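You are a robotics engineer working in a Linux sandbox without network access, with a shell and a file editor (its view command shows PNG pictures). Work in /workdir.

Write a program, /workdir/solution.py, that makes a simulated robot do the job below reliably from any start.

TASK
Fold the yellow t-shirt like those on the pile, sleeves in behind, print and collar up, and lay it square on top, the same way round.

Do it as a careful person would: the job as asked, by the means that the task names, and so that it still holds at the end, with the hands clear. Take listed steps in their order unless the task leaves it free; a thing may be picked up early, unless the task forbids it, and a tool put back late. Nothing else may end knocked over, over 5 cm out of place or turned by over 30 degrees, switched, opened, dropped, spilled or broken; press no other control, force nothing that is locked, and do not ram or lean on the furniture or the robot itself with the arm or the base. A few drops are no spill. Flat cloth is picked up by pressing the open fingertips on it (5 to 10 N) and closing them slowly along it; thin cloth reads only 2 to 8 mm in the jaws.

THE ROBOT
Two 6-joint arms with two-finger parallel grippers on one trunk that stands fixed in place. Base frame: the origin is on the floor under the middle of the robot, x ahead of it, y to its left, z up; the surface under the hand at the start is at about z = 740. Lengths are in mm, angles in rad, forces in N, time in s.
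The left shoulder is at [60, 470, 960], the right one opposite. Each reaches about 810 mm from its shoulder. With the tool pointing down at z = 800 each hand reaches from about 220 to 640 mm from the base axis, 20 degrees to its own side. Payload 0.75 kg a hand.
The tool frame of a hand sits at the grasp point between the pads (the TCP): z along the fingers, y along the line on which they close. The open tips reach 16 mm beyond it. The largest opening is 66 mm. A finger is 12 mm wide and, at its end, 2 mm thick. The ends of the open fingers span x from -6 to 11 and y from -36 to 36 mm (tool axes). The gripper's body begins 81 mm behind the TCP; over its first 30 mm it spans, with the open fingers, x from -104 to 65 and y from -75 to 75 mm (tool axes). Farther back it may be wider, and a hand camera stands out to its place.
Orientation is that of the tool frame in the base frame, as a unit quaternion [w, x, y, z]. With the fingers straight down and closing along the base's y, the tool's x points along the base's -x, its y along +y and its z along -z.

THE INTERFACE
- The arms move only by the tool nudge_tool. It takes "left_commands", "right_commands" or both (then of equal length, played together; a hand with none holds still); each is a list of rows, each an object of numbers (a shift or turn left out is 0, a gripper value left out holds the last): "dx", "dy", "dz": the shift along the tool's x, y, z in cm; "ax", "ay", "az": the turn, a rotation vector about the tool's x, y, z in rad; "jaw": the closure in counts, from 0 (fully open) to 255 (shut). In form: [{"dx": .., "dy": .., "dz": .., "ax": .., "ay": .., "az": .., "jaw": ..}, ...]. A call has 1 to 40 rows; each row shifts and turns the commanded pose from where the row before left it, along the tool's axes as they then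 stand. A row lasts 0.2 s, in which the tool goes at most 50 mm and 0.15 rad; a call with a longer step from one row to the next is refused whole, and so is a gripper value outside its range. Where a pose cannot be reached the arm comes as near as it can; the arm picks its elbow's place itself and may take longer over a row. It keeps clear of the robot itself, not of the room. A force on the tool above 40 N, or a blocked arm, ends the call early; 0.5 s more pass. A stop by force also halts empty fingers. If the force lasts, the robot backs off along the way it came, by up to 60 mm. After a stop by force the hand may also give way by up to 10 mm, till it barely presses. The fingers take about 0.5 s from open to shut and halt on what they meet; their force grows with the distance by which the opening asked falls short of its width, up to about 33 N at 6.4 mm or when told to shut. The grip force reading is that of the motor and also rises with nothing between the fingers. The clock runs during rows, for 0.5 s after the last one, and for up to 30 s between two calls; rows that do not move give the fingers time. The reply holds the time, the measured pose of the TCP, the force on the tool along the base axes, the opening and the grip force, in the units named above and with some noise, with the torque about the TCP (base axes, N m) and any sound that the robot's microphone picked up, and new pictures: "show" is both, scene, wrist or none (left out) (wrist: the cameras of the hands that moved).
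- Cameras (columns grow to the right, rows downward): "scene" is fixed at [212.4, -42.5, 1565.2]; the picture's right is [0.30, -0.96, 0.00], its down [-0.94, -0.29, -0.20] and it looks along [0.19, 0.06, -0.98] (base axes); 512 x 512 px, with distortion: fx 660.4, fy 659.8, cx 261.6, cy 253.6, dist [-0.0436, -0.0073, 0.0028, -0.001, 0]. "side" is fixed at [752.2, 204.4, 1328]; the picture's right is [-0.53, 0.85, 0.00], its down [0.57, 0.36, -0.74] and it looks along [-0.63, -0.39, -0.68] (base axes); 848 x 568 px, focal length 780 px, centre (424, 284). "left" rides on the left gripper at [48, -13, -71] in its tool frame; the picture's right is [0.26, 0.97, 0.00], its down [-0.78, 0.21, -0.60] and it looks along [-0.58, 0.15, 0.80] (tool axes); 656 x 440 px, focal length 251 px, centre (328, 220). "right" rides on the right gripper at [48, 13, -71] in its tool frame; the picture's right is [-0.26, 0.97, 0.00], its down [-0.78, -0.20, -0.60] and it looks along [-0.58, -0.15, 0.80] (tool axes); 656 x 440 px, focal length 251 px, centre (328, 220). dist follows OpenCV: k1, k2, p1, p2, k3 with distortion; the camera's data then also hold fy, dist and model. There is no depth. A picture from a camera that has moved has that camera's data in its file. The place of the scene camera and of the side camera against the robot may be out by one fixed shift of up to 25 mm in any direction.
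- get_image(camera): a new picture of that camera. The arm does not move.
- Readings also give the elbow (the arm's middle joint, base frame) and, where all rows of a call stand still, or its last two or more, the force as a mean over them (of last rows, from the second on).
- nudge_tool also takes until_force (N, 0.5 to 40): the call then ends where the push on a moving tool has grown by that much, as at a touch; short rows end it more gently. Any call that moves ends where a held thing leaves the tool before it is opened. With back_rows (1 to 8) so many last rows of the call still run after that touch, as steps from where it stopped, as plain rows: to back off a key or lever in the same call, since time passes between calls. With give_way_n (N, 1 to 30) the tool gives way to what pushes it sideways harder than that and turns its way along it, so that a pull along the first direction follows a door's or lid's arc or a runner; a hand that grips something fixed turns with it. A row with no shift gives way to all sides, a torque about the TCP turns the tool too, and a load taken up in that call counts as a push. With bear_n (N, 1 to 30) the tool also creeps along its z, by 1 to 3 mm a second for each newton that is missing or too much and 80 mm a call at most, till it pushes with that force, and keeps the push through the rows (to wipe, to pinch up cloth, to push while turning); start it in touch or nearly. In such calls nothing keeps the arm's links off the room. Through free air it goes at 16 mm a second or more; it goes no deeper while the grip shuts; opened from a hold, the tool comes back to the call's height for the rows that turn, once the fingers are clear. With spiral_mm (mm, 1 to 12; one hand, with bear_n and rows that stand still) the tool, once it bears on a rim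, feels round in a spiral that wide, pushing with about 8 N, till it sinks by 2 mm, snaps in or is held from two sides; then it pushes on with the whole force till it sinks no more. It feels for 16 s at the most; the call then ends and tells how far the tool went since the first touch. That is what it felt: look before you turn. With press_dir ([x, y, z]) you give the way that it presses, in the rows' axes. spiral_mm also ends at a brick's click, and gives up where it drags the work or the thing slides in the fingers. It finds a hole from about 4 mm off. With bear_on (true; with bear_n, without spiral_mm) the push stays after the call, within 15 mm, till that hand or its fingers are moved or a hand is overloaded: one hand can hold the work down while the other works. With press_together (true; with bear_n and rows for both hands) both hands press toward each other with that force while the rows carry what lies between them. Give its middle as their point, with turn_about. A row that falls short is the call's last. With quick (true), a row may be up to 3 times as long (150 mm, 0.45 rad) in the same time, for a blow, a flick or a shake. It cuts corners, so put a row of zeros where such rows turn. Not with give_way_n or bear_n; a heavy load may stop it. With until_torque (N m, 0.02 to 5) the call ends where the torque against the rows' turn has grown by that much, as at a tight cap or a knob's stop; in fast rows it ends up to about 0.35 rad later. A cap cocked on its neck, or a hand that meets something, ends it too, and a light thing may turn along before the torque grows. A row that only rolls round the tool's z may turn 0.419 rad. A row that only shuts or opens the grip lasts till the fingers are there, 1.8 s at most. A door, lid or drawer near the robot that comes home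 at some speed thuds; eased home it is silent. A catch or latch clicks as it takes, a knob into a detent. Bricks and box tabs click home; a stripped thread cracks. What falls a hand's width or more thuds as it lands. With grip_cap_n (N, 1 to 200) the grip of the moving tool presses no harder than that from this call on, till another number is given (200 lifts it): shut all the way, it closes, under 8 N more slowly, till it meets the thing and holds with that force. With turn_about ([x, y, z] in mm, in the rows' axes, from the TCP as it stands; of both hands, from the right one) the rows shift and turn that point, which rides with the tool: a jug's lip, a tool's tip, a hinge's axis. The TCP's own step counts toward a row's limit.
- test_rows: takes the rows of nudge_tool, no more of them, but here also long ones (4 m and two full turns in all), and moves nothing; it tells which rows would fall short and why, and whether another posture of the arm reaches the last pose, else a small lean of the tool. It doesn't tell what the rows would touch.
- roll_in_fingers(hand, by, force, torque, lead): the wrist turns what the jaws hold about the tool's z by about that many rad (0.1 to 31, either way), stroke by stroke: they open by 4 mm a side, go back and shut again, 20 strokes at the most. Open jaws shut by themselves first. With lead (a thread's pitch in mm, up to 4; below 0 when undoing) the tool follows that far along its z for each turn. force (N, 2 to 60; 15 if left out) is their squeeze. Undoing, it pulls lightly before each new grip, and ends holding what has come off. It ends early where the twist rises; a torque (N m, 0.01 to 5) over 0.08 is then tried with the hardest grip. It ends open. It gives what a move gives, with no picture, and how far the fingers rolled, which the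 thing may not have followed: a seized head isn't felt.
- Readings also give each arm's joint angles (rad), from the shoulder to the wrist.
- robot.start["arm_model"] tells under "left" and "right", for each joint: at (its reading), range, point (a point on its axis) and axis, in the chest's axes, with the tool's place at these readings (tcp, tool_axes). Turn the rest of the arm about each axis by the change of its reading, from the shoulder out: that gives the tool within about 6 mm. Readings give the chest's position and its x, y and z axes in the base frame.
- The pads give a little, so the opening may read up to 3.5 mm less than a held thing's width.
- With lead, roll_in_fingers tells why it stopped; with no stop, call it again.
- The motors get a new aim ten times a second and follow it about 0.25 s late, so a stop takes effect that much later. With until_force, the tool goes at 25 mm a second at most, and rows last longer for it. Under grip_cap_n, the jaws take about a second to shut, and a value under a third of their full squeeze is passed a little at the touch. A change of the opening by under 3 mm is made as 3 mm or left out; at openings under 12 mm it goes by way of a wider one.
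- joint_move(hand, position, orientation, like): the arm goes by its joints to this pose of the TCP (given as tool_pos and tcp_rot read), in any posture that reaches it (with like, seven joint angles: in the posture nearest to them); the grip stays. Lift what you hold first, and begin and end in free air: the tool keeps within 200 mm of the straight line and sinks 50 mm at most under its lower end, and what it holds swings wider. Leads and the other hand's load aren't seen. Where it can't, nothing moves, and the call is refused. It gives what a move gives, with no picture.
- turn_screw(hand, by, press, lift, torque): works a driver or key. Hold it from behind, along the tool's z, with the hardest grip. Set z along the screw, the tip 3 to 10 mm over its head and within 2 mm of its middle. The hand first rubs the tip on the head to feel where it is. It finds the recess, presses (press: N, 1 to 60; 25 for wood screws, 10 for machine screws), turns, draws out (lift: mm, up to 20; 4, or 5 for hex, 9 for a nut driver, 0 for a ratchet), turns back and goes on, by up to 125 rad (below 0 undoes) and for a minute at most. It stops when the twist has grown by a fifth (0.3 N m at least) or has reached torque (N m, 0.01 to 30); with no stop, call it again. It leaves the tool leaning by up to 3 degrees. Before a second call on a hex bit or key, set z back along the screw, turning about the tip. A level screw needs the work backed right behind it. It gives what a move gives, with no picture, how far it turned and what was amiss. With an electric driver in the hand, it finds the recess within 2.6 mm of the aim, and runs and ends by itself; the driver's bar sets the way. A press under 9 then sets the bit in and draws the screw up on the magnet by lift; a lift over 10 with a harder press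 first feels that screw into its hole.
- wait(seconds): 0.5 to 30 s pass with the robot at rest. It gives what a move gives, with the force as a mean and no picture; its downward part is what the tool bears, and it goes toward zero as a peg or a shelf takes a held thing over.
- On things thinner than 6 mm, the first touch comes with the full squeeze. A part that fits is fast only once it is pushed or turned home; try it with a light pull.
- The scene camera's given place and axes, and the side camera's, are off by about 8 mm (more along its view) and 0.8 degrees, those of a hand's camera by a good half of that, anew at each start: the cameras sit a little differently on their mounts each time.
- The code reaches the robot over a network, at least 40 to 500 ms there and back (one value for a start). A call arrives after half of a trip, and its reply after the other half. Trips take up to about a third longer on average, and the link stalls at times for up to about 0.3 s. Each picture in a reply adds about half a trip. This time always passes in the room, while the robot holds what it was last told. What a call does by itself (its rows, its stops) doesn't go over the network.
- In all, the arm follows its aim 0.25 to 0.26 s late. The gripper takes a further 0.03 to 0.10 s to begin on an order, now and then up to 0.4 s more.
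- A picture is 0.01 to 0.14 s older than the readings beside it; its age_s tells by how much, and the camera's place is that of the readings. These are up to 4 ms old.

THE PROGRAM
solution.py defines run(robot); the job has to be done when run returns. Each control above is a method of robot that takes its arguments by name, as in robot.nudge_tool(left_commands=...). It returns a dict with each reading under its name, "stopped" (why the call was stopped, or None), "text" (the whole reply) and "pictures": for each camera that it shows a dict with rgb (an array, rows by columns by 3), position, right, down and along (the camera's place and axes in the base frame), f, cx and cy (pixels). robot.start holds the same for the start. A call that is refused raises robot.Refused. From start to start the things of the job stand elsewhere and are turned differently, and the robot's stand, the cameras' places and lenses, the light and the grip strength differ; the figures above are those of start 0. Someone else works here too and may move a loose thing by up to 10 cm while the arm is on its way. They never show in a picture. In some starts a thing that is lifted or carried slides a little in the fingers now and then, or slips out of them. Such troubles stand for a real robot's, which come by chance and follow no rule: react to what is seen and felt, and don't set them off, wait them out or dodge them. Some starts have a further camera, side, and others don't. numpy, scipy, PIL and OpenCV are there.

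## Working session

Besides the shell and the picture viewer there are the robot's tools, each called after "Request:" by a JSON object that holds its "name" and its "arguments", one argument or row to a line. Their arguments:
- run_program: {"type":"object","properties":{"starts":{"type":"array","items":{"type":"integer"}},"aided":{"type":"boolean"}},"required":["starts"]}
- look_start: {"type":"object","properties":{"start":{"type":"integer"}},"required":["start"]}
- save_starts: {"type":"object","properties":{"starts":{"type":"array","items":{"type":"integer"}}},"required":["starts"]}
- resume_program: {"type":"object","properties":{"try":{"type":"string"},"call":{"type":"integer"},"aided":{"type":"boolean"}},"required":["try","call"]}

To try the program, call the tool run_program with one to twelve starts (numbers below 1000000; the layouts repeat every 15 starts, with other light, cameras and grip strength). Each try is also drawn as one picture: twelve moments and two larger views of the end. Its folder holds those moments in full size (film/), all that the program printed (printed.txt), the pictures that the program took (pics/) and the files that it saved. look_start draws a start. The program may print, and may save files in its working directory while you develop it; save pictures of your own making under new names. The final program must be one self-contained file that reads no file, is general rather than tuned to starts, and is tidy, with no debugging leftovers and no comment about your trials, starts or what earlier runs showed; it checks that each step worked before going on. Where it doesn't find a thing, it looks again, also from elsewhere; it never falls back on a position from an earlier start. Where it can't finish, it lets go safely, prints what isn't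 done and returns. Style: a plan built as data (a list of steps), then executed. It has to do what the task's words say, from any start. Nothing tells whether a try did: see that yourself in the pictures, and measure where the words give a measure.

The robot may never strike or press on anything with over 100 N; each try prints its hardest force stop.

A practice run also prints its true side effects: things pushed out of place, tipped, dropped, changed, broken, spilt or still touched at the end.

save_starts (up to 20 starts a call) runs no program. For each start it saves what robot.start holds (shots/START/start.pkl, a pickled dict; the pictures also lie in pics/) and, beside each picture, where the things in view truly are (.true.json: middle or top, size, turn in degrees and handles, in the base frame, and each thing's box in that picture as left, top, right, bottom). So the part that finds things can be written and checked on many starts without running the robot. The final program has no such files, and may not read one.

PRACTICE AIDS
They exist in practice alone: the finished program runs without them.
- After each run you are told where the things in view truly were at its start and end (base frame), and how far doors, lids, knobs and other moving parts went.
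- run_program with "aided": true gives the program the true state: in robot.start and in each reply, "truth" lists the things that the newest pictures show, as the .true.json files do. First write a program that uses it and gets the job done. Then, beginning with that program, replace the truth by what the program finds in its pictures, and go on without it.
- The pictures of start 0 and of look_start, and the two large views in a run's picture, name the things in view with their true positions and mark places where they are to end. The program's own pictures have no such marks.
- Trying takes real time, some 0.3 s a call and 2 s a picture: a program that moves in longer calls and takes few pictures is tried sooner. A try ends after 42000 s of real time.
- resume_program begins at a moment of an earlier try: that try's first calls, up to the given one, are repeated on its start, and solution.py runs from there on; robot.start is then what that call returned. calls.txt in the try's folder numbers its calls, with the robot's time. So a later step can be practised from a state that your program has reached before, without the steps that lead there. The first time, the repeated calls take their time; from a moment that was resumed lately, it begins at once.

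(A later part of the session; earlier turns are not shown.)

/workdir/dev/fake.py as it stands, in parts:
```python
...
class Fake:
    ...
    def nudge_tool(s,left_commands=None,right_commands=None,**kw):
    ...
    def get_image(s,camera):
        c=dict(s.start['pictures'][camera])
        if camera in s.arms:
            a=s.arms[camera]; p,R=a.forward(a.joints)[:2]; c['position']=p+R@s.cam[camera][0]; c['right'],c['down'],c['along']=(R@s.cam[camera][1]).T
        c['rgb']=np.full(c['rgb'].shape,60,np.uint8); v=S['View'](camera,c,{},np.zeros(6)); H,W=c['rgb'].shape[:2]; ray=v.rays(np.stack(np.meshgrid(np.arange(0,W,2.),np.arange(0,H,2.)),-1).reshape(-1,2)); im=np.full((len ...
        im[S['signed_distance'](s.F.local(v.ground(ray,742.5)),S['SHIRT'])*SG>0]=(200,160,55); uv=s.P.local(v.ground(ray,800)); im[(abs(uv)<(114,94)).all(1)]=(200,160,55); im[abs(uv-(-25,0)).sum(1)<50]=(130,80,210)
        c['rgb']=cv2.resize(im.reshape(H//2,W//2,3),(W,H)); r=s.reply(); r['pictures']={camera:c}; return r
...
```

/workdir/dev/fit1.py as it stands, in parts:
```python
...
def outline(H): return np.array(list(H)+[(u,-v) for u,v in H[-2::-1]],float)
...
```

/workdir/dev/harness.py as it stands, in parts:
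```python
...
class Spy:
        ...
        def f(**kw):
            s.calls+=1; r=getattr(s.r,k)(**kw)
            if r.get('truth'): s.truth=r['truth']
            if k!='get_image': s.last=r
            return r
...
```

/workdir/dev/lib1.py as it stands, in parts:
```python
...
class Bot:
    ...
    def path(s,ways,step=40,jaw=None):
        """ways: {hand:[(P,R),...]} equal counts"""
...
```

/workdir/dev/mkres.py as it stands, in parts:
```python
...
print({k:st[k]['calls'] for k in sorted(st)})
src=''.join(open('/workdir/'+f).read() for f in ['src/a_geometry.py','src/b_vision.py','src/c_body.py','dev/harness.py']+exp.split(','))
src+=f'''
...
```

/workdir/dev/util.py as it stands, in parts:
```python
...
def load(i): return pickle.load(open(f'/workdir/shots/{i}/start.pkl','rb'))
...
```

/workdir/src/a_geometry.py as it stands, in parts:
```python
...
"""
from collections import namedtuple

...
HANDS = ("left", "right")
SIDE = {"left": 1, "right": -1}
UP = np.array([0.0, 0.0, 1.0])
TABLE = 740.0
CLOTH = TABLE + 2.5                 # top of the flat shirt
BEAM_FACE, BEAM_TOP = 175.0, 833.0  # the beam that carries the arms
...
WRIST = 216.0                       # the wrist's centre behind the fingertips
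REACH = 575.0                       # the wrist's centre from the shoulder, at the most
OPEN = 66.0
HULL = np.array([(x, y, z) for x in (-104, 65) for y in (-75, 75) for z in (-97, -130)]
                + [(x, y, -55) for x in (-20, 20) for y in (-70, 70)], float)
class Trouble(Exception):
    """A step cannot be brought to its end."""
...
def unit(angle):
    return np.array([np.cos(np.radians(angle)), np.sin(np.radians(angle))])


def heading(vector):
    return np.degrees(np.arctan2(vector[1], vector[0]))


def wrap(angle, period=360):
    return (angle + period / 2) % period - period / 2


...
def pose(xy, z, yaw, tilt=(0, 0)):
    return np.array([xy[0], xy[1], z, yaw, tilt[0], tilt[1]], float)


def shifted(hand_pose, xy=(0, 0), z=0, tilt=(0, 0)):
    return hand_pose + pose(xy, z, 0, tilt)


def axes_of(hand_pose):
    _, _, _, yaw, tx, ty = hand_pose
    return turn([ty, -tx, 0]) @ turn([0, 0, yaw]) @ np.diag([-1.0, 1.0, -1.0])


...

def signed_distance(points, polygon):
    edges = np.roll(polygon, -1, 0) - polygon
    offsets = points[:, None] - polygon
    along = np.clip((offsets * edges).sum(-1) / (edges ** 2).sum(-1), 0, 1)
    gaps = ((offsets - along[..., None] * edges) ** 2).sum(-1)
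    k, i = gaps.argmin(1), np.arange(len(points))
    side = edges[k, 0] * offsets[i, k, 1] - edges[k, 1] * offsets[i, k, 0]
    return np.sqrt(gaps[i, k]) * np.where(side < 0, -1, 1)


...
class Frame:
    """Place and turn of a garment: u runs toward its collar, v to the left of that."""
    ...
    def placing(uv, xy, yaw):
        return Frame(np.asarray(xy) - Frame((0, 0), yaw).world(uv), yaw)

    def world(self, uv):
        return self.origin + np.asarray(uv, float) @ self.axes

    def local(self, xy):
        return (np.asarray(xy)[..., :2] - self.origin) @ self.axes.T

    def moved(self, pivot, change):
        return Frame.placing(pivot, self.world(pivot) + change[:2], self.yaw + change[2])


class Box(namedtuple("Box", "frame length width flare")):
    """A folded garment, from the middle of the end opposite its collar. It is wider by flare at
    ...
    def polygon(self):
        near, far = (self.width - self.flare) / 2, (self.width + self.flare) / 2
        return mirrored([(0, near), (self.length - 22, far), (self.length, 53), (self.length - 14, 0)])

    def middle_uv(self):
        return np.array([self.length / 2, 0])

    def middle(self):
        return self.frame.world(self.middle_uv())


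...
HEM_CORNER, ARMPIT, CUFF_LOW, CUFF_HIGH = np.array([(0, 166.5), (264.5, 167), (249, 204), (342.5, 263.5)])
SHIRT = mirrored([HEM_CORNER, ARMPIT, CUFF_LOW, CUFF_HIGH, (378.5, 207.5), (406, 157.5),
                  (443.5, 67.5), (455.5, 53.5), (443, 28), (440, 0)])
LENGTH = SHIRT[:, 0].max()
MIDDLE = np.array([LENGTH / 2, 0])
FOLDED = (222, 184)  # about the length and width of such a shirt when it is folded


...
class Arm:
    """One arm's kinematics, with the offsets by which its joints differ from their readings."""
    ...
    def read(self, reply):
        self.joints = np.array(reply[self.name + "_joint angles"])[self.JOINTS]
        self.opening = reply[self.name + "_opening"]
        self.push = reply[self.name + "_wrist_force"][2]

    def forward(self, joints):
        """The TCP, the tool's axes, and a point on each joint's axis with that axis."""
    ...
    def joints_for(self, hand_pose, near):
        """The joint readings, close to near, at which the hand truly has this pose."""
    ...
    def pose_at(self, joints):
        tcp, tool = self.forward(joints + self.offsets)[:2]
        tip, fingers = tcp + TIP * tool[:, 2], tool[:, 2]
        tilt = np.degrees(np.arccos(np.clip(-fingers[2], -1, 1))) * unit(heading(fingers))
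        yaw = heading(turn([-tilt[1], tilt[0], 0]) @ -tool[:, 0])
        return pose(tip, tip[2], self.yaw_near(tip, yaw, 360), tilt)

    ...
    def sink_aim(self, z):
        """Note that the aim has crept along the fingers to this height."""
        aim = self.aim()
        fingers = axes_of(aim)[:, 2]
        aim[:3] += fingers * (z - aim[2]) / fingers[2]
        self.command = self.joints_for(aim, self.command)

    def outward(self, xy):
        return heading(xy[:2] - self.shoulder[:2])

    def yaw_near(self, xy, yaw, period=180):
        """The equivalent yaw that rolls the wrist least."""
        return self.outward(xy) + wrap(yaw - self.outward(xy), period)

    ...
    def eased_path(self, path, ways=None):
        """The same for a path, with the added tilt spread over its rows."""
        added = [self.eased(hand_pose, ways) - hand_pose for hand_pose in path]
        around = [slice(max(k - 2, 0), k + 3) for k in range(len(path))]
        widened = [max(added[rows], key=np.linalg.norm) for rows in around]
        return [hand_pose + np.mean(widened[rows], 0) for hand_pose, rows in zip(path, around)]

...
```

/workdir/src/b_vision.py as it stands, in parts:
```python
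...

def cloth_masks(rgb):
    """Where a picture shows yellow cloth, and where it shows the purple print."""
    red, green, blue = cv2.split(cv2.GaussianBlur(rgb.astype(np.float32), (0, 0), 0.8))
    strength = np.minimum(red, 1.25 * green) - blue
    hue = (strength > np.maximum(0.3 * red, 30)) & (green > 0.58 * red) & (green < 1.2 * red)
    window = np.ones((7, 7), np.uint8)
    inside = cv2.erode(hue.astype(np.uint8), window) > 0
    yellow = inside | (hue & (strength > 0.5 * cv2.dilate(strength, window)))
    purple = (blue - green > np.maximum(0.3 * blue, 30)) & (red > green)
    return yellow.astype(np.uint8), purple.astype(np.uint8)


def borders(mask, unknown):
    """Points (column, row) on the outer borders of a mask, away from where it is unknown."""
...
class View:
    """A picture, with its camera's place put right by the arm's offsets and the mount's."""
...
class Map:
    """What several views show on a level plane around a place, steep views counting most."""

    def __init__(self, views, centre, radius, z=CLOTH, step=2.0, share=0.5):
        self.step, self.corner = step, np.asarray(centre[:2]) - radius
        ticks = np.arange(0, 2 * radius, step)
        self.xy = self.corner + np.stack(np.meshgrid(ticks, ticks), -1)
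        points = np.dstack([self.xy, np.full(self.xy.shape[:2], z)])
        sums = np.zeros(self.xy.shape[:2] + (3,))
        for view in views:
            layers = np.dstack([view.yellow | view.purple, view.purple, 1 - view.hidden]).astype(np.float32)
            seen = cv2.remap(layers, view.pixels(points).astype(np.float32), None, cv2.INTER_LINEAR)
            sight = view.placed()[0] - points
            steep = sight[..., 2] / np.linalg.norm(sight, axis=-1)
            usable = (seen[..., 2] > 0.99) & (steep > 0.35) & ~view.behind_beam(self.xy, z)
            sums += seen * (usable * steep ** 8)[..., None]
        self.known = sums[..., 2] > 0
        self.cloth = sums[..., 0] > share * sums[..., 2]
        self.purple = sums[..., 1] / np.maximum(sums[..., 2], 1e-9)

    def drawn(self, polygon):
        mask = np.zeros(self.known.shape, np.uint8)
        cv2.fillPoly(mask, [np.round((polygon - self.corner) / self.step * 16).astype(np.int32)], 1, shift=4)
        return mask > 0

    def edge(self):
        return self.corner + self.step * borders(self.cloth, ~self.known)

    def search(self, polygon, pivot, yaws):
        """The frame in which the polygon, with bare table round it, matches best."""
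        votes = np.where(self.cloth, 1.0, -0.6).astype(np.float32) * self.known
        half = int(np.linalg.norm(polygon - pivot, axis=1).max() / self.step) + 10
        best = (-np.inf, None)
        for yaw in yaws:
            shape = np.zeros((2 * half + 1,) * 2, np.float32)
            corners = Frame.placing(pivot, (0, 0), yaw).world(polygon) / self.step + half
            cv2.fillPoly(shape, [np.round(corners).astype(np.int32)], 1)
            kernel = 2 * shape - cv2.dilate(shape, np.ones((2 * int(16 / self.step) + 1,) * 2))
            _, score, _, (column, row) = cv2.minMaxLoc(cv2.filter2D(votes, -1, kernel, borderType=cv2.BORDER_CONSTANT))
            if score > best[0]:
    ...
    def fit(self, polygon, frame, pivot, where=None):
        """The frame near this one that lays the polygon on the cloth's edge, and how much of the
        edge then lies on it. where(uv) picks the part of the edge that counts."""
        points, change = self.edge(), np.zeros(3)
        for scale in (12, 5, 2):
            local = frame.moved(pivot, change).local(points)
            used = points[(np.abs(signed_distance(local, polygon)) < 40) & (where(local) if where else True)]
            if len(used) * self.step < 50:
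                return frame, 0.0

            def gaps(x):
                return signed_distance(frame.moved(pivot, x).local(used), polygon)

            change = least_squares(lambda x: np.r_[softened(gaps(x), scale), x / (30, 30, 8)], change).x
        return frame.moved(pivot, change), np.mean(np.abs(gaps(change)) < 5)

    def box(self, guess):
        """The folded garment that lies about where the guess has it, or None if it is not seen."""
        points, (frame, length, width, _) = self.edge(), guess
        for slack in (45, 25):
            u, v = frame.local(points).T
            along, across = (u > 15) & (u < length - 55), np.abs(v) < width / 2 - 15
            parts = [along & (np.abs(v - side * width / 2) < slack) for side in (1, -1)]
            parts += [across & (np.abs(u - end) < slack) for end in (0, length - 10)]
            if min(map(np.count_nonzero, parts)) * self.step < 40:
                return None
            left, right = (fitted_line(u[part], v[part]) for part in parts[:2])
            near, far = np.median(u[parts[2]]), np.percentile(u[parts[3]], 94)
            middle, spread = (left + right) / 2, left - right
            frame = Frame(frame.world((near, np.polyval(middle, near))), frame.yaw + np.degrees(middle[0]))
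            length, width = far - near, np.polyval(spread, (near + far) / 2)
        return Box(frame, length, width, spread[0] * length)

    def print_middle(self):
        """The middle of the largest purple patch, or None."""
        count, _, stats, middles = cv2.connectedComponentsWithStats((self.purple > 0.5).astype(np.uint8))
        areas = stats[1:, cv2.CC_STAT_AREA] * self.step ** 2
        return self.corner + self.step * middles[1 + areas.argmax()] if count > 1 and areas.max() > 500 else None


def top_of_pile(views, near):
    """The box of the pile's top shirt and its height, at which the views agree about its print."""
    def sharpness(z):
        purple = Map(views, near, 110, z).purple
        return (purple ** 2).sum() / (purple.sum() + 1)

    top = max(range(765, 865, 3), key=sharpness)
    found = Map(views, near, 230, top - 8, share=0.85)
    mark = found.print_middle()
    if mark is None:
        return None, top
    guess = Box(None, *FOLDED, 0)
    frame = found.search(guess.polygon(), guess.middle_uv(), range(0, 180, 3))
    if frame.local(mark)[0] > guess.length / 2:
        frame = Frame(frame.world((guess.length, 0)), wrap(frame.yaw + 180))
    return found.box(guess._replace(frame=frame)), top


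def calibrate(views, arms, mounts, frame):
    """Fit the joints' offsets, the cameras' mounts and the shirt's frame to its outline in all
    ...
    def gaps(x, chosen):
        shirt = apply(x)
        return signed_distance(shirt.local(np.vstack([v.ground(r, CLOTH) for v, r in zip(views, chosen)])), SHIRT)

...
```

View /workdir/tmp/m.png

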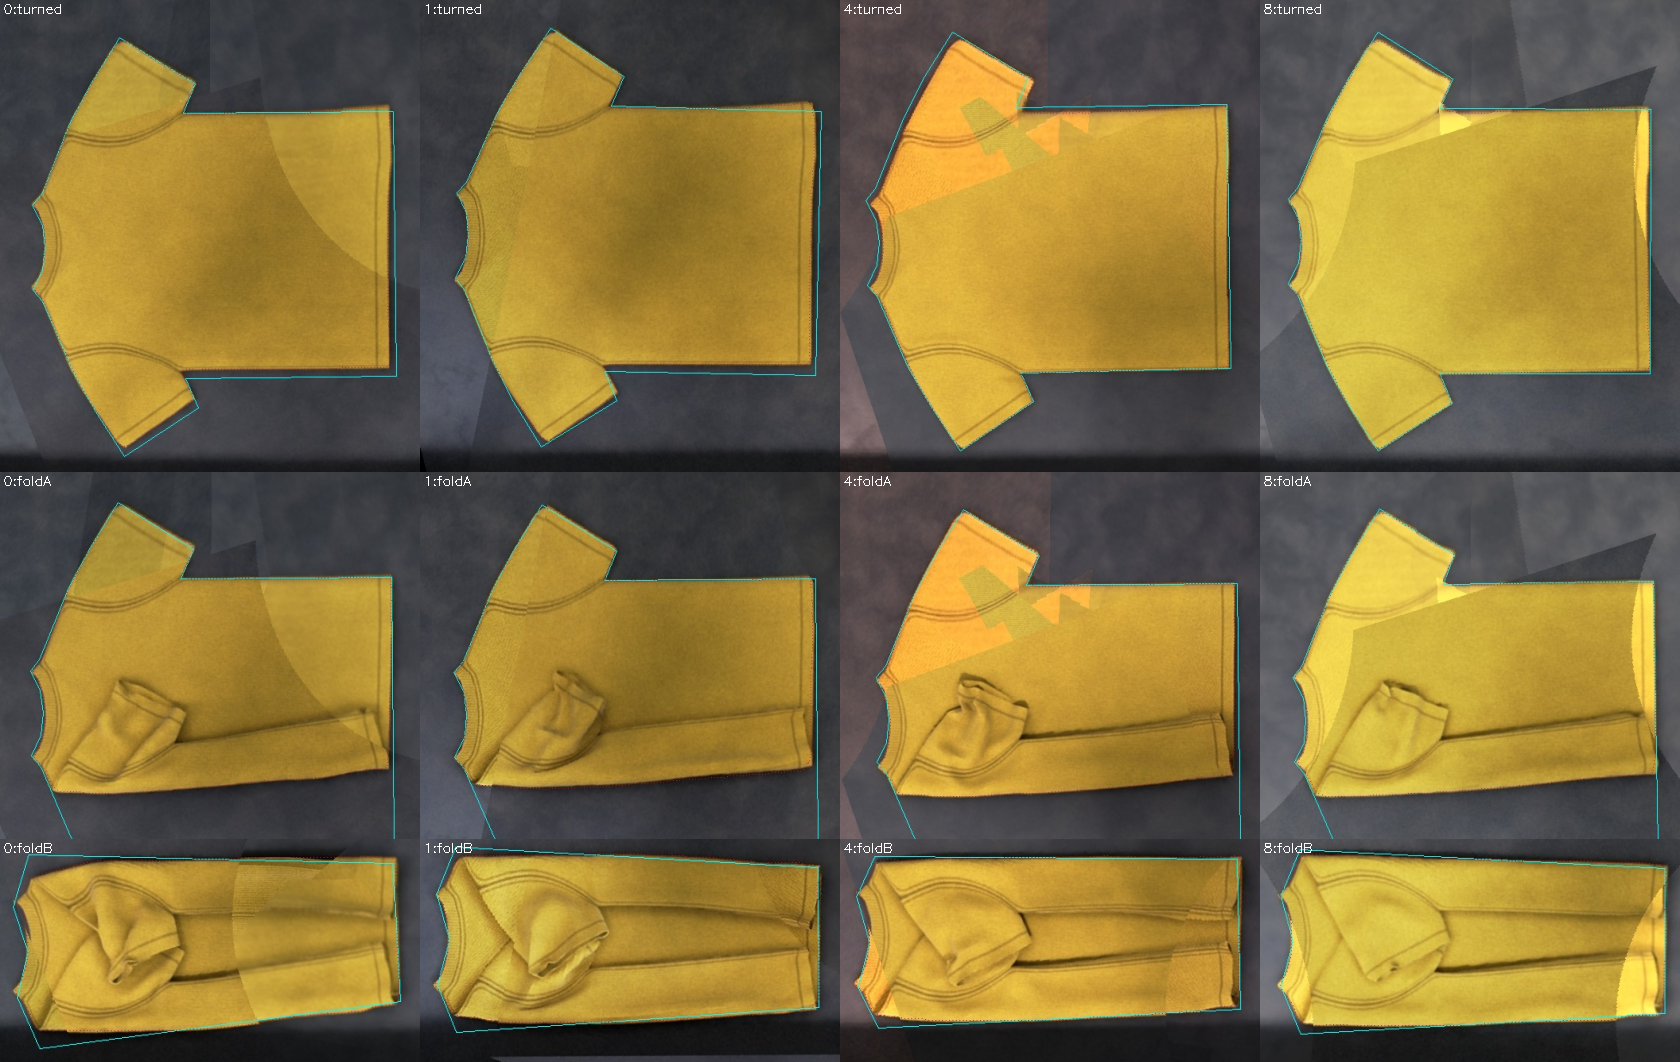

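```bash
cd /workdir; python3 - <<'EOF'
import sys; sys.path.insert(0,'/workdir/dev')
from util import load
exec(open('src/a_geometry.py').read()); np.set_printoptions(precision=2,suppress=True,linewidth=200)
s=load(5); a=Arm('right',s); print(np.array(s['arm_model']['right']['range'])[a.JOINTS].T, a.shoulder)
for z in (815,900,1000):
  for x,t in [(260,0),(240,0),(230,0),(220,0),(210,0),(220,-5),(220,-10),(200,-10),(260,10),(300,20)]:
    p=pose((x,-470),z,90,(t,0)); q=a.joints_for(p,np.array([0,.3,1.6,0,1.,-1.5])); w=p[:3]-WRIST*axes_of(p)[:,2]-a.shoulder
    print(z,x,t,q,round(np.linalg.norm(w)),round(np.linalg.norm(w[:2])))
EOF
grep -h "^#.*travel\|!!" runs/015_start4/log.txt | tail -3; tail -5 runs/015_start4/calls.txt
```

```text
[[-3.05 -1.82  0.03 -3.05 -1.83 -3.05]
 [ 3.05  1.22  3.11  3.05  2.2   3.05]] [  60.  -469.9  959.9]
815 260 0 [-0.   -0.15  2.62 -0.    0.67 -1.57] 212 200
815 240 0 [-0.   -0.22  2.69 -0.    0.67 -1.57] 194 180
815 230 0 [-0.   -0.25  2.72 -0.    0.67 -1.57] 184 170
815 220 0 [-0.   -0.29  2.75 -0.    0.68 -1.57] 175 160
815 210 0 [-0.   -0.33  2.78 -0.    0.68 -1.57] 166 150
815 220 -5 [-0.   -0.22  2.69 -0.    0.75 -1.57] 192 179
815 220 -10 [-0.   -0.15  2.63 -0.    0.83 -1.57] 209 198
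815 200 -10 [-0.   -0.21  2.7  -0.    0.83 -1.57] 190 178
815 260 10 [-0.   -0.26  2.75 -0.    0.48 -1.57] 176 162
815 300 20 [-0.   -0.2   2.75 -0.    0.25 -1.57] 176 166
900 260 0 [-0.   -0.41  2.47 -0.    1.07 -1.57] 254 200
900 240 0 [-0.   -0.48  2.53 -0.    1.09 -1.57] 238 180
900 230 0 [-0.   -0.52  2.56 -0.    1.11 -1.57] 231 170
900 220 0 [-0.   -0.57  2.58 -0.    1.13 -1.57] 224 160
900 210 0 [-0.   -0.61  2.61 -0.    1.14 -1.57] 216 150
900 220 -5 [-0.   -0.49  2.54 -0.    1.18 -1.57] 237 179
900 220 -10 [-0.   -0.41  2.49 -0.    1.24 -1.57] 250 198
900 200 -10 [-0.   -0.49  2.54 -0.    1.26 -1.57] 234 178
900 260 10 [-0.   -0.55  2.58 -0.    0.93 -1.57] 223 162
900 300 20 [-0.   -0.51  2.6  -0.    0.71 -1.57] 219 166
1000 260 0 [-0.   -0.52  2.21 -0.    1.46 -1.57] 325 200
1000 240 0 [-0.   -0.6   2.25 -0.    1.48 -1.57] 313 180
1000 230 0 [-0.   -0.63  2.27 -0.    1.5  -1.57] 307 170
1000 220 0 [-0.   -0.67  2.3  -0.    1.52 -1.57] 302 160
1000 210 0 [-0.   -0.71  2.31 -0.    1.53 -1.57] 297 150
1000 220 -5 [-0.   -0.6   2.26 -0.    1.57 -1.57] 312 179
1000 220 -10 [-0.   -0.53  2.22 -0.    1.62 -1.57] 321 198
1000 200 -10 [-0.   -0.6   2.27 -0.    1.65 -1.57] 309 178
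1000 260 10 [-0.   -0.66  2.3  -0.    1.33 -1.57] 301 162
1000 300 20 [-0.   -0.64  2.32 -0.    1.11 -1.57] 294 166
268 393.8 s get_image
269 401.6 s nudge_tool
270 401.9 s get_image
271 405.2 s nudge_tool
272 406.5 s nudge_tool
```

```bash
cd /workdir; cp -r src src_v1; python3 - <<'EOF'
import re
def sub(path, old, new):
    s=open(path).read(); assert s.count(old)==1,(path,old,s.count(old)); open(path,'w').write(s.replace(old,new))
a,b,c='src/a_geometry.py','src/b_vision.py','src/c_body.py'
sub(a,'from collections import namedtuple','from collections import Counter, namedtuple')
sub(a,'''REACH = 575.0                       # the wrist's centre from the shoulder, at the most
''','''REACH = 575.0                       # the wrist's centre from the shoulder, at the most
NEAREST = 174.0                     # an upright hand from its shoulder's axis, at the least
''')
sub(a,'''    def middle_uv(self):
        return np.array([self.length / 2, 0])

    def middle(self):
        return self.frame.world(self.middle_uv())
''','''    def middle(self):
        return self.frame.world((self.length / 2, 0))
''')
sub(a,'''def signed_distance(''','''def middle_of(polygon):
    return np.array([polygon[:, 0].max() / 2, 0])


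def signed_distance(''')
sub(a,'''LENGTH = SHIRT[:, 0].max()
MIDDLE = np.array([LENGTH / 2, 0])
FOLDED = (222, 184)  # about the length and width of such a shirt when it is folded
''','''MIDDLE = middle_of(SHIRT)
STRIP = Box(None, 448, 185, 0)   # about its size with the sides folded in
PACKET = Box(None, 222, 184, 0)  # and when it is all folded
''')
# vision
sub(b,'''    def __init__(self, views, centre, radius, z=CLOTH, step=2.0, share=0.5):
        self.step, self.corner = step, np.asarray(centre[:2]) - radius
''','''    def __init__(self, views, centre, radius, z=CLOTH, step=2.0, share=0.5, steepest=0.35):
        self.centre, self.radius, self.step = np.asarray(centre[:2]), radius, step
        self.corner = self.centre - radius
''')
sub(b,'(steep > 0.35)','(steep > steepest)')
s=open(b).read(); s=s.replace('steepest','flattest'); open(b,'w').write(s)
sub(b,'''    def drawn(self, polygon):
        mask = np.zeros(self.known.shape, np.uint8)
        cv2.fillPoly(mask, [np.round((polygon - self.corner) / self.step * 16).astype(np.int32)], 1, shift=4)
        return mask > 0

    def edge(self):
        return self.corner + self.step * borders(self.cloth, ~self.known)

    def search(self, polygon, pivot, yaws):
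        """The frame in which the polygon, with bare table round it, matches best."""
        votes = np.where(self.cloth, 1.0, -0.6).astype(np.float32) * self.known
''','''    def edge(self):
        return self.corner + self.step * borders(self.cloth, ~self.known)

    def differs(self, views):
        """Whether newer views show cloth where the table was bare, or the other way round."""
        newer = Map(views, self.centre, self.radius, step=self.step, flattest=0.7)
        changed = (newer.cloth != self.cloth) & newer.known & self.known
        return cv2.erode(changed.astype(np.uint8), np.ones((int(30 / self.step),) * 2), borderValue=0).any()

    def search(self, polygon, yaws):
        """The frame in which the polygon, with bare table round it, matches best."""
        pivot = middle_of(polygon)
        votes = np.where(self.cloth, 1.0, -0.6).astype(np.float32) * self.known
''')
sub(b,'np.mean(np.abs(gaps(change)) < 5)','np.mean(np.abs(gaps(change)) < 10)')
sub(b,'''    def box(self, guess):
        """The folded garment that lies about where the guess has it, or None if it is not seen."""
        points, (frame, length, width, _) = self.edge(), guess
''','''    def box(self, size, frame):
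        """The folded garment of about this size near the frame, or None if it is not seen."""
        points, length, width = self.edge(), size.length, size.width
''')
sub(b,'''    def print_middle(self):
        """The middle of the largest purple patch, or None."""
        count, _, stats, middles = cv2.connectedComponentsWithStats((self.purple > 0.5).astype(np.uint8))
        areas = stats[1:, cv2.CC_STAT_AREA] * self.step ** 2
        return self.corner + self.step * middles[1 + areas.argmax()] if count > 1 and areas.max() > 500 else None


def top_of_pile(views, near):
    """The box of the pile's top shirt and its height, at which the views agree about its print."""
    def sharpness(z):
        purple = Map(views, near, 110, z).purple
        return (purple ** 2).sum() / (purple.sum() + 1)

    top = max(range(765, 865, 3), key=sharpness)
    found = Map(views, near, 230, top - 8, share=0.85)
    mark = found.print_middle()
    if mark is None:
        return None, top
    guess = Box(None, *FOLDED, 0)
    frame = found.search(guess.polygon(), guess.middle_uv(), range(0, 180, 3))
    if frame.local(mark)[0] > guess.length / 2:
        frame = Frame(frame.world((guess.length, 0)), wrap(frame.yaw + 180))
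    return found.box(guess._replace(frame=frame)), top
''','''    def print_patch(self):
        """The largest purple patch, or None."""
        count, _, stats, middles = cv2.connectedComponentsWithStats((self.purple > 0.5).astype(np.uint8))
        areas = stats[1:, cv2.CC_STAT_AREA] * self.step ** 2
        if count < 2 or areas.max() < 500:
            return None
        return Patch(self.corner + self.step * middles[1 + areas.argmax()], areas.max())


def pile_in(views, near):
    """The pile whose print is near this place, or None. Its height is that at which the views
    agree about the print, and its collar lies at the end farther from the print."""
    def sharpness(z):
        purple = Map(views, near, 110, z).purple
        return (purple ** 2).sum() / (purple.sum() + 1)

    top = max(range(765, 865, 3), key=sharpness)
    patch = Map(views, near, 150, top).print_patch()
    if patch is None:
        return None
    found = Map(views, near, 230, top - 8, share=0.85)
    frame = found.search(PACKET.polygon(), range(0, 180, 3))
    if frame.local(patch.middle)[0] > PACKET.length / 2:
        frame = Frame(frame.world((PACKET.length, 0)), frame.yaw + 180)
    box = found.box(PACKET, Frame(frame.origin, wrap(frame.yaw)))
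    return box and Pile(box, top, patch)
''')
sub(b,'''

def cloth_masks(rgb):''','''
Patch = namedtuple("Patch", "middle area")
Pile = namedtuple("Pile", "box top patch")  # the top shirt's outline, its height and its print


def cloth_masks(rgb):''')
EOF
cat > src/c_body.py <<'EOF'
# ---------------------------------------------------------------- moving

# Places from which the left hand's camera looks at something: (x and y from it, z, yaw, tilt).
# Those of the right hand are their mirror images.
LOOK = [(-60, 250, 1040, -90, tilt) for tilt in (0, 17, 34)]
LOOK_ROUND = [(50, 170, 960, -150, 10), (-40, 130, 890, -160, 0), (-30, 130, 930, -60, 12),
              (-50, 130, 900, 40, 8), (-130, 140, 1000, 0, 6), (-130, 140, 1000, 0, 28)]
LOOK_AHEAD = [(-100, 0, 1060, 0, tilt) for tilt in (0, 17, 34)]
LOOK_HIGH = [(0, -120, 1060, 90, 5), (0, -120, 1060, 90, 22), (110, 0, 1020, -150, 10), (50, 60, 1040, -60, 4)]

REST = {hand: pose((330, 330 * SIDE[hand]), 1020, -45 * SIDE[hand]) for hand in HANDS}

# A pinch at an edge: the place on the edge, the way inward, how far outside it the outer finger
# stands, the opening, the dip of the outer finger, about the hand's yaw, its lean toward its
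# shoulder, and how far it goes inward as it closes.
Grip = namedtuple("Grip", "edge inward outside opening dip facing lean scoop", defaults=(0, 0))

PRESSED = 7.0  # how far the aim lies under the surface while a hand bears on it


class Stopped(Trouble):
    """The robot ended a move early."""


class Body:
    """Both arms and the cameras, worked in true poses."""

    def __init__(self, robot):
        self.robot = robot
        self.arms = {hand: Arm(hand, robot.start) for hand in HANDS}
        self.mounts = {name: np.zeros(6) for name in robot.start["pictures"]}

    def actual(self, hand):
        return self.arms[hand].actual()

    def aim(self, hand):
        return self.arms[hand].aim()

    def holds(self, hand):
        """Whether there is cloth between the shut fingers."""
        return self.arms[hand].opening > 1.0

    def rows(self, hand, path, openings):
        """The rows that take a hand's aim along the path, and the joints at their end."""
        arm = self.arms[hand]
        rows, joints = [], arm.command
        for hand_pose, opening in zip(path, openings):
            tcp, tool = arm.forward(joints)[:2]
            joints = arm.joints_for(hand_pose, joints)
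            next_tcp, next_tool = arm.forward(joints)[:2]
            step = np.r_[tool.T @ (next_tcp - tcp) / 10, Rotation.from_matrix(tool.T @ next_tool).as_rotvec()]
            rows.append(dict(zip(("dx", "dy", "dz", "ax", "ay", "az"), step.round(6).tolist())))
            if opening is not None:
                rows[-1]["jaw"] = int(round(255 * (1 - min(opening / OPEN, 1))))
        return rows, joints

    def play(self, paths, openings=None, **options):
        """One row for each pose of the hands' paths, which are equally long."""
        count = len(next(iter(paths.values())))
        openings = openings if isinstance(openings, list) else [openings] * count
        for first in range(0, count, 40):
            parts = {hand: self.rows(hand, path[first:first + 40], openings[first:]) for hand, path in paths.items()}
            try:
                reply = self.robot.nudge_tool(**{hand + "_commands": part[0] for hand, part in parts.items()},
                                              **options)
            except self.robot.Refused as refusal:
                raise Trouble(f"a move was refused ({refusal})") from None
            for arm in self.arms.values():
                arm.read(reply)
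            for hand, (_, joints) in parts.items():
                arm = self.arms[hand]
                arm.command = arm.joints if reply["stopped"] else joints
                if "bear_n" in options and not reply["stopped"]:
                    arm.sink_aim(arm.actual()[2] - PRESSED)
            if reply["stopped"]:
                raise Stopped(reply["stopped"])

    def move(self, ways, step=42, opening=None, **options):
        """Take the hands' aims together through their lists of poses, at most step a row."""
        paths = {hand: [self.aim(hand)] for hand in ways}
        for leg in zip(*ways.values()):
            spans = [goal - path[-1] for goal, path in zip(leg, paths.values())]
            rows = max(max(np.linalg.norm(span[:3]) / step, (abs(span[3]) + np.linalg.norm(span[4:])) / 7.5)
                       for span in spans)
            for goal, path in zip(leg, paths.values()):
                path.extend(np.linspace(path[-1], goal, int(rows) + 2)[1:])
        self.play({hand: path[1:] for hand, path in paths.items()}, opening, **options)

    def follow(self, ways, piece=6, step=42, **options):
        """Like move, but piece by piece, each time making up for how far the hands trail."""
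        count = len(next(iter(ways.values())))
        cuts = sorted({0, *range(count - 1, 0, -piece), count})
        for first, last in zip(cuts, cuts[1:]):
            pieces = {}
            for hand, way in ways.items():
                lag = np.clip(self.aim(hand) - self.actual(hand), -25, 25)
                pieces[hand] = [shifted(goal, lag[:2], lag[2]) for goal in way[first:last]]
                if "bear_n" in options:
                    for goal in pieces[hand]:
                        goal[2] = self.aim(hand)[2]
            self.move(pieces, step, **options)

    def shift(self, hands, step=20, opening=None, **change):
        self.move({hand: [shifted(self.aim(hand), **change)] for hand in hands}, step, opening)

    def hold(self, hands, openings, **options):
        """Stand still for as many rows as there are openings."""
        self.play({hand: [self.aim(hand)] * len(openings) for hand in hands}, openings, **options)

    def settle(self, goals, opening=None):
        """Bring the hands truly to their goals. The joints stick, so each comes from the same
        side every time, and what is left over is then made up for."""
        wanted = {hand: self.arms[hand].joints_for(goal, self.arms[hand].joints) for hand, goal in goals.items()}
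        commands = dict(wanted)
        for _ in range(4):
            ways = {}
            for hand, command in commands.items():
                arm = self.arms[hand]
                rising = np.sign(arm.joints_for(shifted(goals[hand], z=10), wanted[hand]) - wanted[hand] + 1e-4)
                ways[hand] = [arm.pose_at(command + np.radians(back) * rising) for back in (1.3, 1.3, 0, 0)]
            self.move(ways, opening=opening)
            commands = {hand: command + wanted[hand] - self.arms[hand].joints for hand, command in commands.items()
                        if np.abs(goals[hand] - self.actual(hand)).max() > 1.8}
            if not commands:
                return

    def travel(self, goals, opening=OPEN, clear=850):
        """Go to the goals through free air, no lower than clear on the way."""
        for _ in range(2):
            ways = {}
            for hand, goal in goals.items():
                arm, here = self.arms[hand], self.aim(hand)
                ways[hand] = [arm.eased(shifted(end, z=max(clear - end[2], 0))) for end in (here, goal)] + [goal] * 2
            self.move(ways, opening=opening)
            astray = [hand for hand in goals if np.linalg.norm((goals[hand] - self.actual(hand))[:3]) > 20]
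            if not astray:
                return
            for hand in astray:
                self.arms[hand].command = self.arms[hand].joints
        raise Trouble(f"the {astray[0]} hand does not get to its place")

    def view(self, name):
        picture = self.robot.get_image(camera=name)["pictures"][name]
        return View(name, picture, self.arms, self.mounts[name])

    def look(self, centre, places=LOOK, hands=HANDS):
        """Views of a place from the hands' cameras; with both hands, from the fixed ones too."""
        views = []
        for dx, dy, z, yaw, tilt in places:
            goals = {}
            for hand in hands:
                arm, side = self.arms[hand], SIDE[hand]
                xy = np.maximum(centre + np.array([dx, side * dy]), (270, -np.inf))
                goals[hand] = arm.eased(pose(xy, z, arm.yaw_near(xy, side * yaw, 360), tilt * unit(side * yaw)))
            self.travel(goals)
            fixed = [name for name in self.mounts if name not in HANDS and hands == HANDS and not views]
            views += [self.view(name) for name in list(hands) + fixed]
        return views

    def press(self, goals, opening, force):
        """From above the goals, which lie on a surface: come down on them and bear on it."""
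        self.settle({hand: shifted(goal, z=14) for hand, goal in goals.items()}, opening)
        self.shift(goals, z=-11, step=6)
        for _ in range(4):
            self.hold(goals, [opening] * 3, bear_n=force)
            if all(self.arms[hand].push > force for hand in goals):
                return
        raise Trouble("the fingers do not come to rest on the cloth")

    def sliding_paths(self, stations, pivot, spots, top):
        """The paths of hands that stay on their spots of a garment as it goes through the stations."""
        frames = [stations[0]]
        for station in stations[1:]:
            start = frames[-1]
            change = np.r_[station.world(pivot) - start.world(pivot), wrap(station.yaw - start.yaw)]
            rows = int(max(np.linalg.norm(change[:2]) / 18, abs(change[2]) / 4.5)) + 1
            frames += [start.moved(pivot, change * (k + 1) / rows) for k in range(rows)]
        between, halfway, paths = np.mean(list(spots.values()), 0), frames[len(frames) // 2], {}
        for hand, spot in spots.items():
            arm = self.arms[hand]
            yaw = arm.outward(halfway.world(spot)) - (frames[0].yaw + frames[-1].yaw) / 2
            taut = [between + (spot - between) * (1 + 0.005 * min(k, 3)) for k in range(len(frames))]
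            paths[hand] = arm.eased_path([pose(f.world(uv), top, yaw + f.yaw) for f, uv in zip(frames, taut)])
        return paths

    def slide(self, paths):
        """From above the paths' starts: press on the cloth and take it along them."""
        self.press({hand: path[0] for hand, path in paths.items()}, 10, 4)
        self.follow({hand: path[1:] + path[-1:] for hand, path in paths.items()}, piece=5, bear_n=4)
        self.shift(paths, z=55, step=15)

    def grip_pose(self, hand, grip, z):
        arm = self.arms[hand]
        xy = grip.edge + unit(grip.inward) * (grip.opening / 2 - grip.outside)
        yaw = grip.facing + wrap(grip.inward + 90 - grip.facing, 180)
        tilt = grip.dip * unit(grip.inward) + grip.lean * unit(yaw)
        return arm.eased(pose(xy, z, yaw, tilt), (yaw, yaw + 180))

    def pinch(self, grips, top):
        """From above the grips: press the open fingertips on the cloth and close them slowly."""
        opening = max(grip.opening for grip in grips.values())
        self.press({hand: self.grip_pose(hand, grip, top) for hand, grip in grips.items()}, opening, 6)
        for _ in range(3):
            left = max(self.arms[hand].opening for hand in grips)
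            openings = list(np.arange(left - 6, 9, -6)) + [0, 0]
            paths = {hand: [shifted(self.aim(hand), unit(grip.inward) * grip.scoop * (left - gap) / opening)
                            for gap in openings] for hand, grip in grips.items()}
            try:
                return self.play(paths, openings, bear_n=6)
            except Stopped:
                continue
        raise Trouble("the fingers do not close on the cloth")

    def carry(self, paths, early=0, **options):
        """Take what the hands hold along the paths. Where one of two loses it in the early rows,
        the other lays it back as it was; later, it carries on alone."""
        starts = {hand: shifted(self.actual(hand), z=6) for hand in paths}
        done, lead = 0, next(iter(paths))
        for _ in range(4):
            try:
                self.follow({hand: path[done:] for hand, path in paths.items()}, **options)
                if any(map(self.holds, paths)):
                    return
            except Stopped:
                done += int(np.linalg.norm((paths[lead][done:] - self.actual(lead))[:, :3], axis=1).argmin())
            holding = [hand for hand in paths if self.holds(hand)]
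            if holding and len(holding) < len(paths) and done < early:
                self.follow({hand: [shifted(row, z=0 if hand in holding else 30)
                                    for row in path[done::-1] + [starts[hand]] * 2] for hand, path in paths.items()})
                self.let_go({hand: np.zeros(2) for hand in holding})
            if not all(map(self.holds, paths)) and (done < early or not holding):
                raise Trouble("the cloth slipped out of the fingers")
        raise Trouble("the hands keep being stopped")

    def let_go(self, sweeps):
        """Open a little, stroke the held edge flat by each hand's sweep, and draw the fingers out."""
        opening = max(self.arms[hand].opening for hand in sweeps)
        stroke = [(0.15, 0), (0.3, 0), (0.65, 1), (1, 3)] if np.any(list(sweeps.values())) else [(0, 0)] * 2
        paths = {hand: [shifted(self.aim(hand), share * sweep, rise) for share, rise in stroke]
                 for hand, sweep in sweeps.items()}
        self.play(paths, [opening + 9] + [opening + 17] * (len(stroke) - 1))
        away = {hand: 25 * (UP - axes_of(self.aim(hand))[:, 2]) for hand in sweeps}
        self.move({hand: [self.arms[hand].eased(shifted(self.aim(hand), way[:2], way[2]))]
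                   for hand, way in away.items()}, step=13)

    def free(self):
        """Whatever the hands are at: bring held cloth down, let go of it and rise."""
        for hand, arm in self.arms.items():
            if self.holds(hand) and arm.opening < 15:
                self.shift([hand], z=min(860 - self.aim(hand)[2], 0))
            self.hold([hand], [max(arm.opening, 25)] * 2)
            self.move({hand: [arm.eased(shifted(self.aim(hand), z=max(900 - self.aim(hand)[2], 0)))]}, step=15)


EOF
cat > src/d_job.py <<'EOF'
# ---------------------------------------------------------------- folding

FOLD_LINE = 92.0  # the sides are folded in this far from the shirt's middle line
NEAR, FAR = 1, -1  # the shirt's sides, while it lies with its collar to the robot's left
ONE_SIDE_IN = np.minimum(SHIRT, (np.inf, FOLD_LINE + 6))
# What each hand folds of a side: from and to which u, and up to which v it counts as folded in.
PARTS = {"left": (250, 400, FOLD_LINE + 40), "right": (15, 45, FOLD_LINE + 25)}
NEAT = 25.0  # by so much the folded shirt's size and edges may differ from the pile's


def arc(start, across, span, rise, twist):
    """The path of an edge that is folded over by span in the direction across."""
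    path = []
    for share in np.arange(1, 19) / 18:
        cos, sin = np.cos(np.pi * share), np.sin(np.pi * share)
        height = 0.425 * span * (0.6 * sin + 0.4 * (1 - abs(cos))) + share * rise
        tilt = -share * (start[4:] + 30 * unit(across + twist / 2))
        path.append(start + pose(unit(across) * span * (1 - cos) / 2, height, twist * (1 - cos) / 2, tilt))
    return path + path[-1:]


def hem_course(end):
    """How the hem goes to the collar, as (distance along the strip, height). It first draws the
    strip nearer, so that the collar is within reach."""
    back = [(0, 20), (0, 45), (-5, 70), (-20, 95), (-40, 118), (-55, 132), (-67, 140)]
    over = [(-45, 150), (-15, 157), (15, 162), (45, 165)]
    down = [(70 + (end - 70) * np.sin(angle), 22 + 143 * np.cos(angle) * (0.75 + 0.25 * np.cos(angle)))
            for angle in np.linspace(0, np.pi / 2, 11)]
    return back + over + down + down[-1:]


def lifting_course(height):
    """How the folded shirt is peeled off the table by its fold: (along it, across, height, turn, dip)."""
    return [(0, 0, 10, 0, 10), (3, 0, 30, 0, 8), (10, -3, 60, 3, 5), (18, -10, 100, 10, 0),
            (22, -25, 140, 22, 0), (22, -55, 180, 35, 0), (20, -100, 225, 48, 0), (15, -170, height, 65, 0)]


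def laying_course(hanging, room):
    """How a hanging shirt is laid on the pile, as (distance short of its place, height). Its end
    is drawn in over the pile's edge; a last push from beyond its place spreads it flat."""
    beyond = min(20, room)
    slope = np.linspace((hanging + 19, hanging - 18), (10 - beyond, 20), 13)
    return [(hanging + 25, hanging + 25), (hanging + 25, hanging + 5), *slope,
            (5 - beyond, 17), (-beyond, 15), (-beyond / 2, 14), (0, 14), (4, 13), (4, 13)]


class Job:
    """What is known of the shirt and the pile, and what the plan's steps do with them."""

    def __init__(self, robot):
        self.body = Body(robot)
        self.frame = None     # where the shirt lies
        self.outline = SHIRT  # its shape
        self.box = None       # its measures, once both sides are in
        self.map = None       # how it looks, as long as nothing has touched it
        self.pile = None

    # ---- looking

    def middle(self):
        return self.frame.world(middle_of(self.outline))

    def mapped(self, views):
        found = Map(views, self.middle(), 410)
        if self.pile:
            found.known &= found.xy[..., 1] > self.pile.box.middle()[1] + 145
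            found.cloth &= found.known
        return found

    def search(self, outline):
        return self.map.search(outline, self.frame.yaw + np.arange(-32, 33, 4))

    def seen_flat(self, outline):
        """Take the shirt's place from the map, if it shows the shirt's unfolded part."""
        unfolded = outline[:, 1].max() - 65
        frame, agreeing = self.map.fit(SHIRT, self.search(outline), MIDDLE, lambda uv: uv[:, 1] < unfolded)
        if agreeing > 0.6:
            self.frame = frame
        return agreeing > 0.6

    def seen_folded(self, size):
        """Take the shirt's place and shape from the map, if it shows it folded to about this size."""
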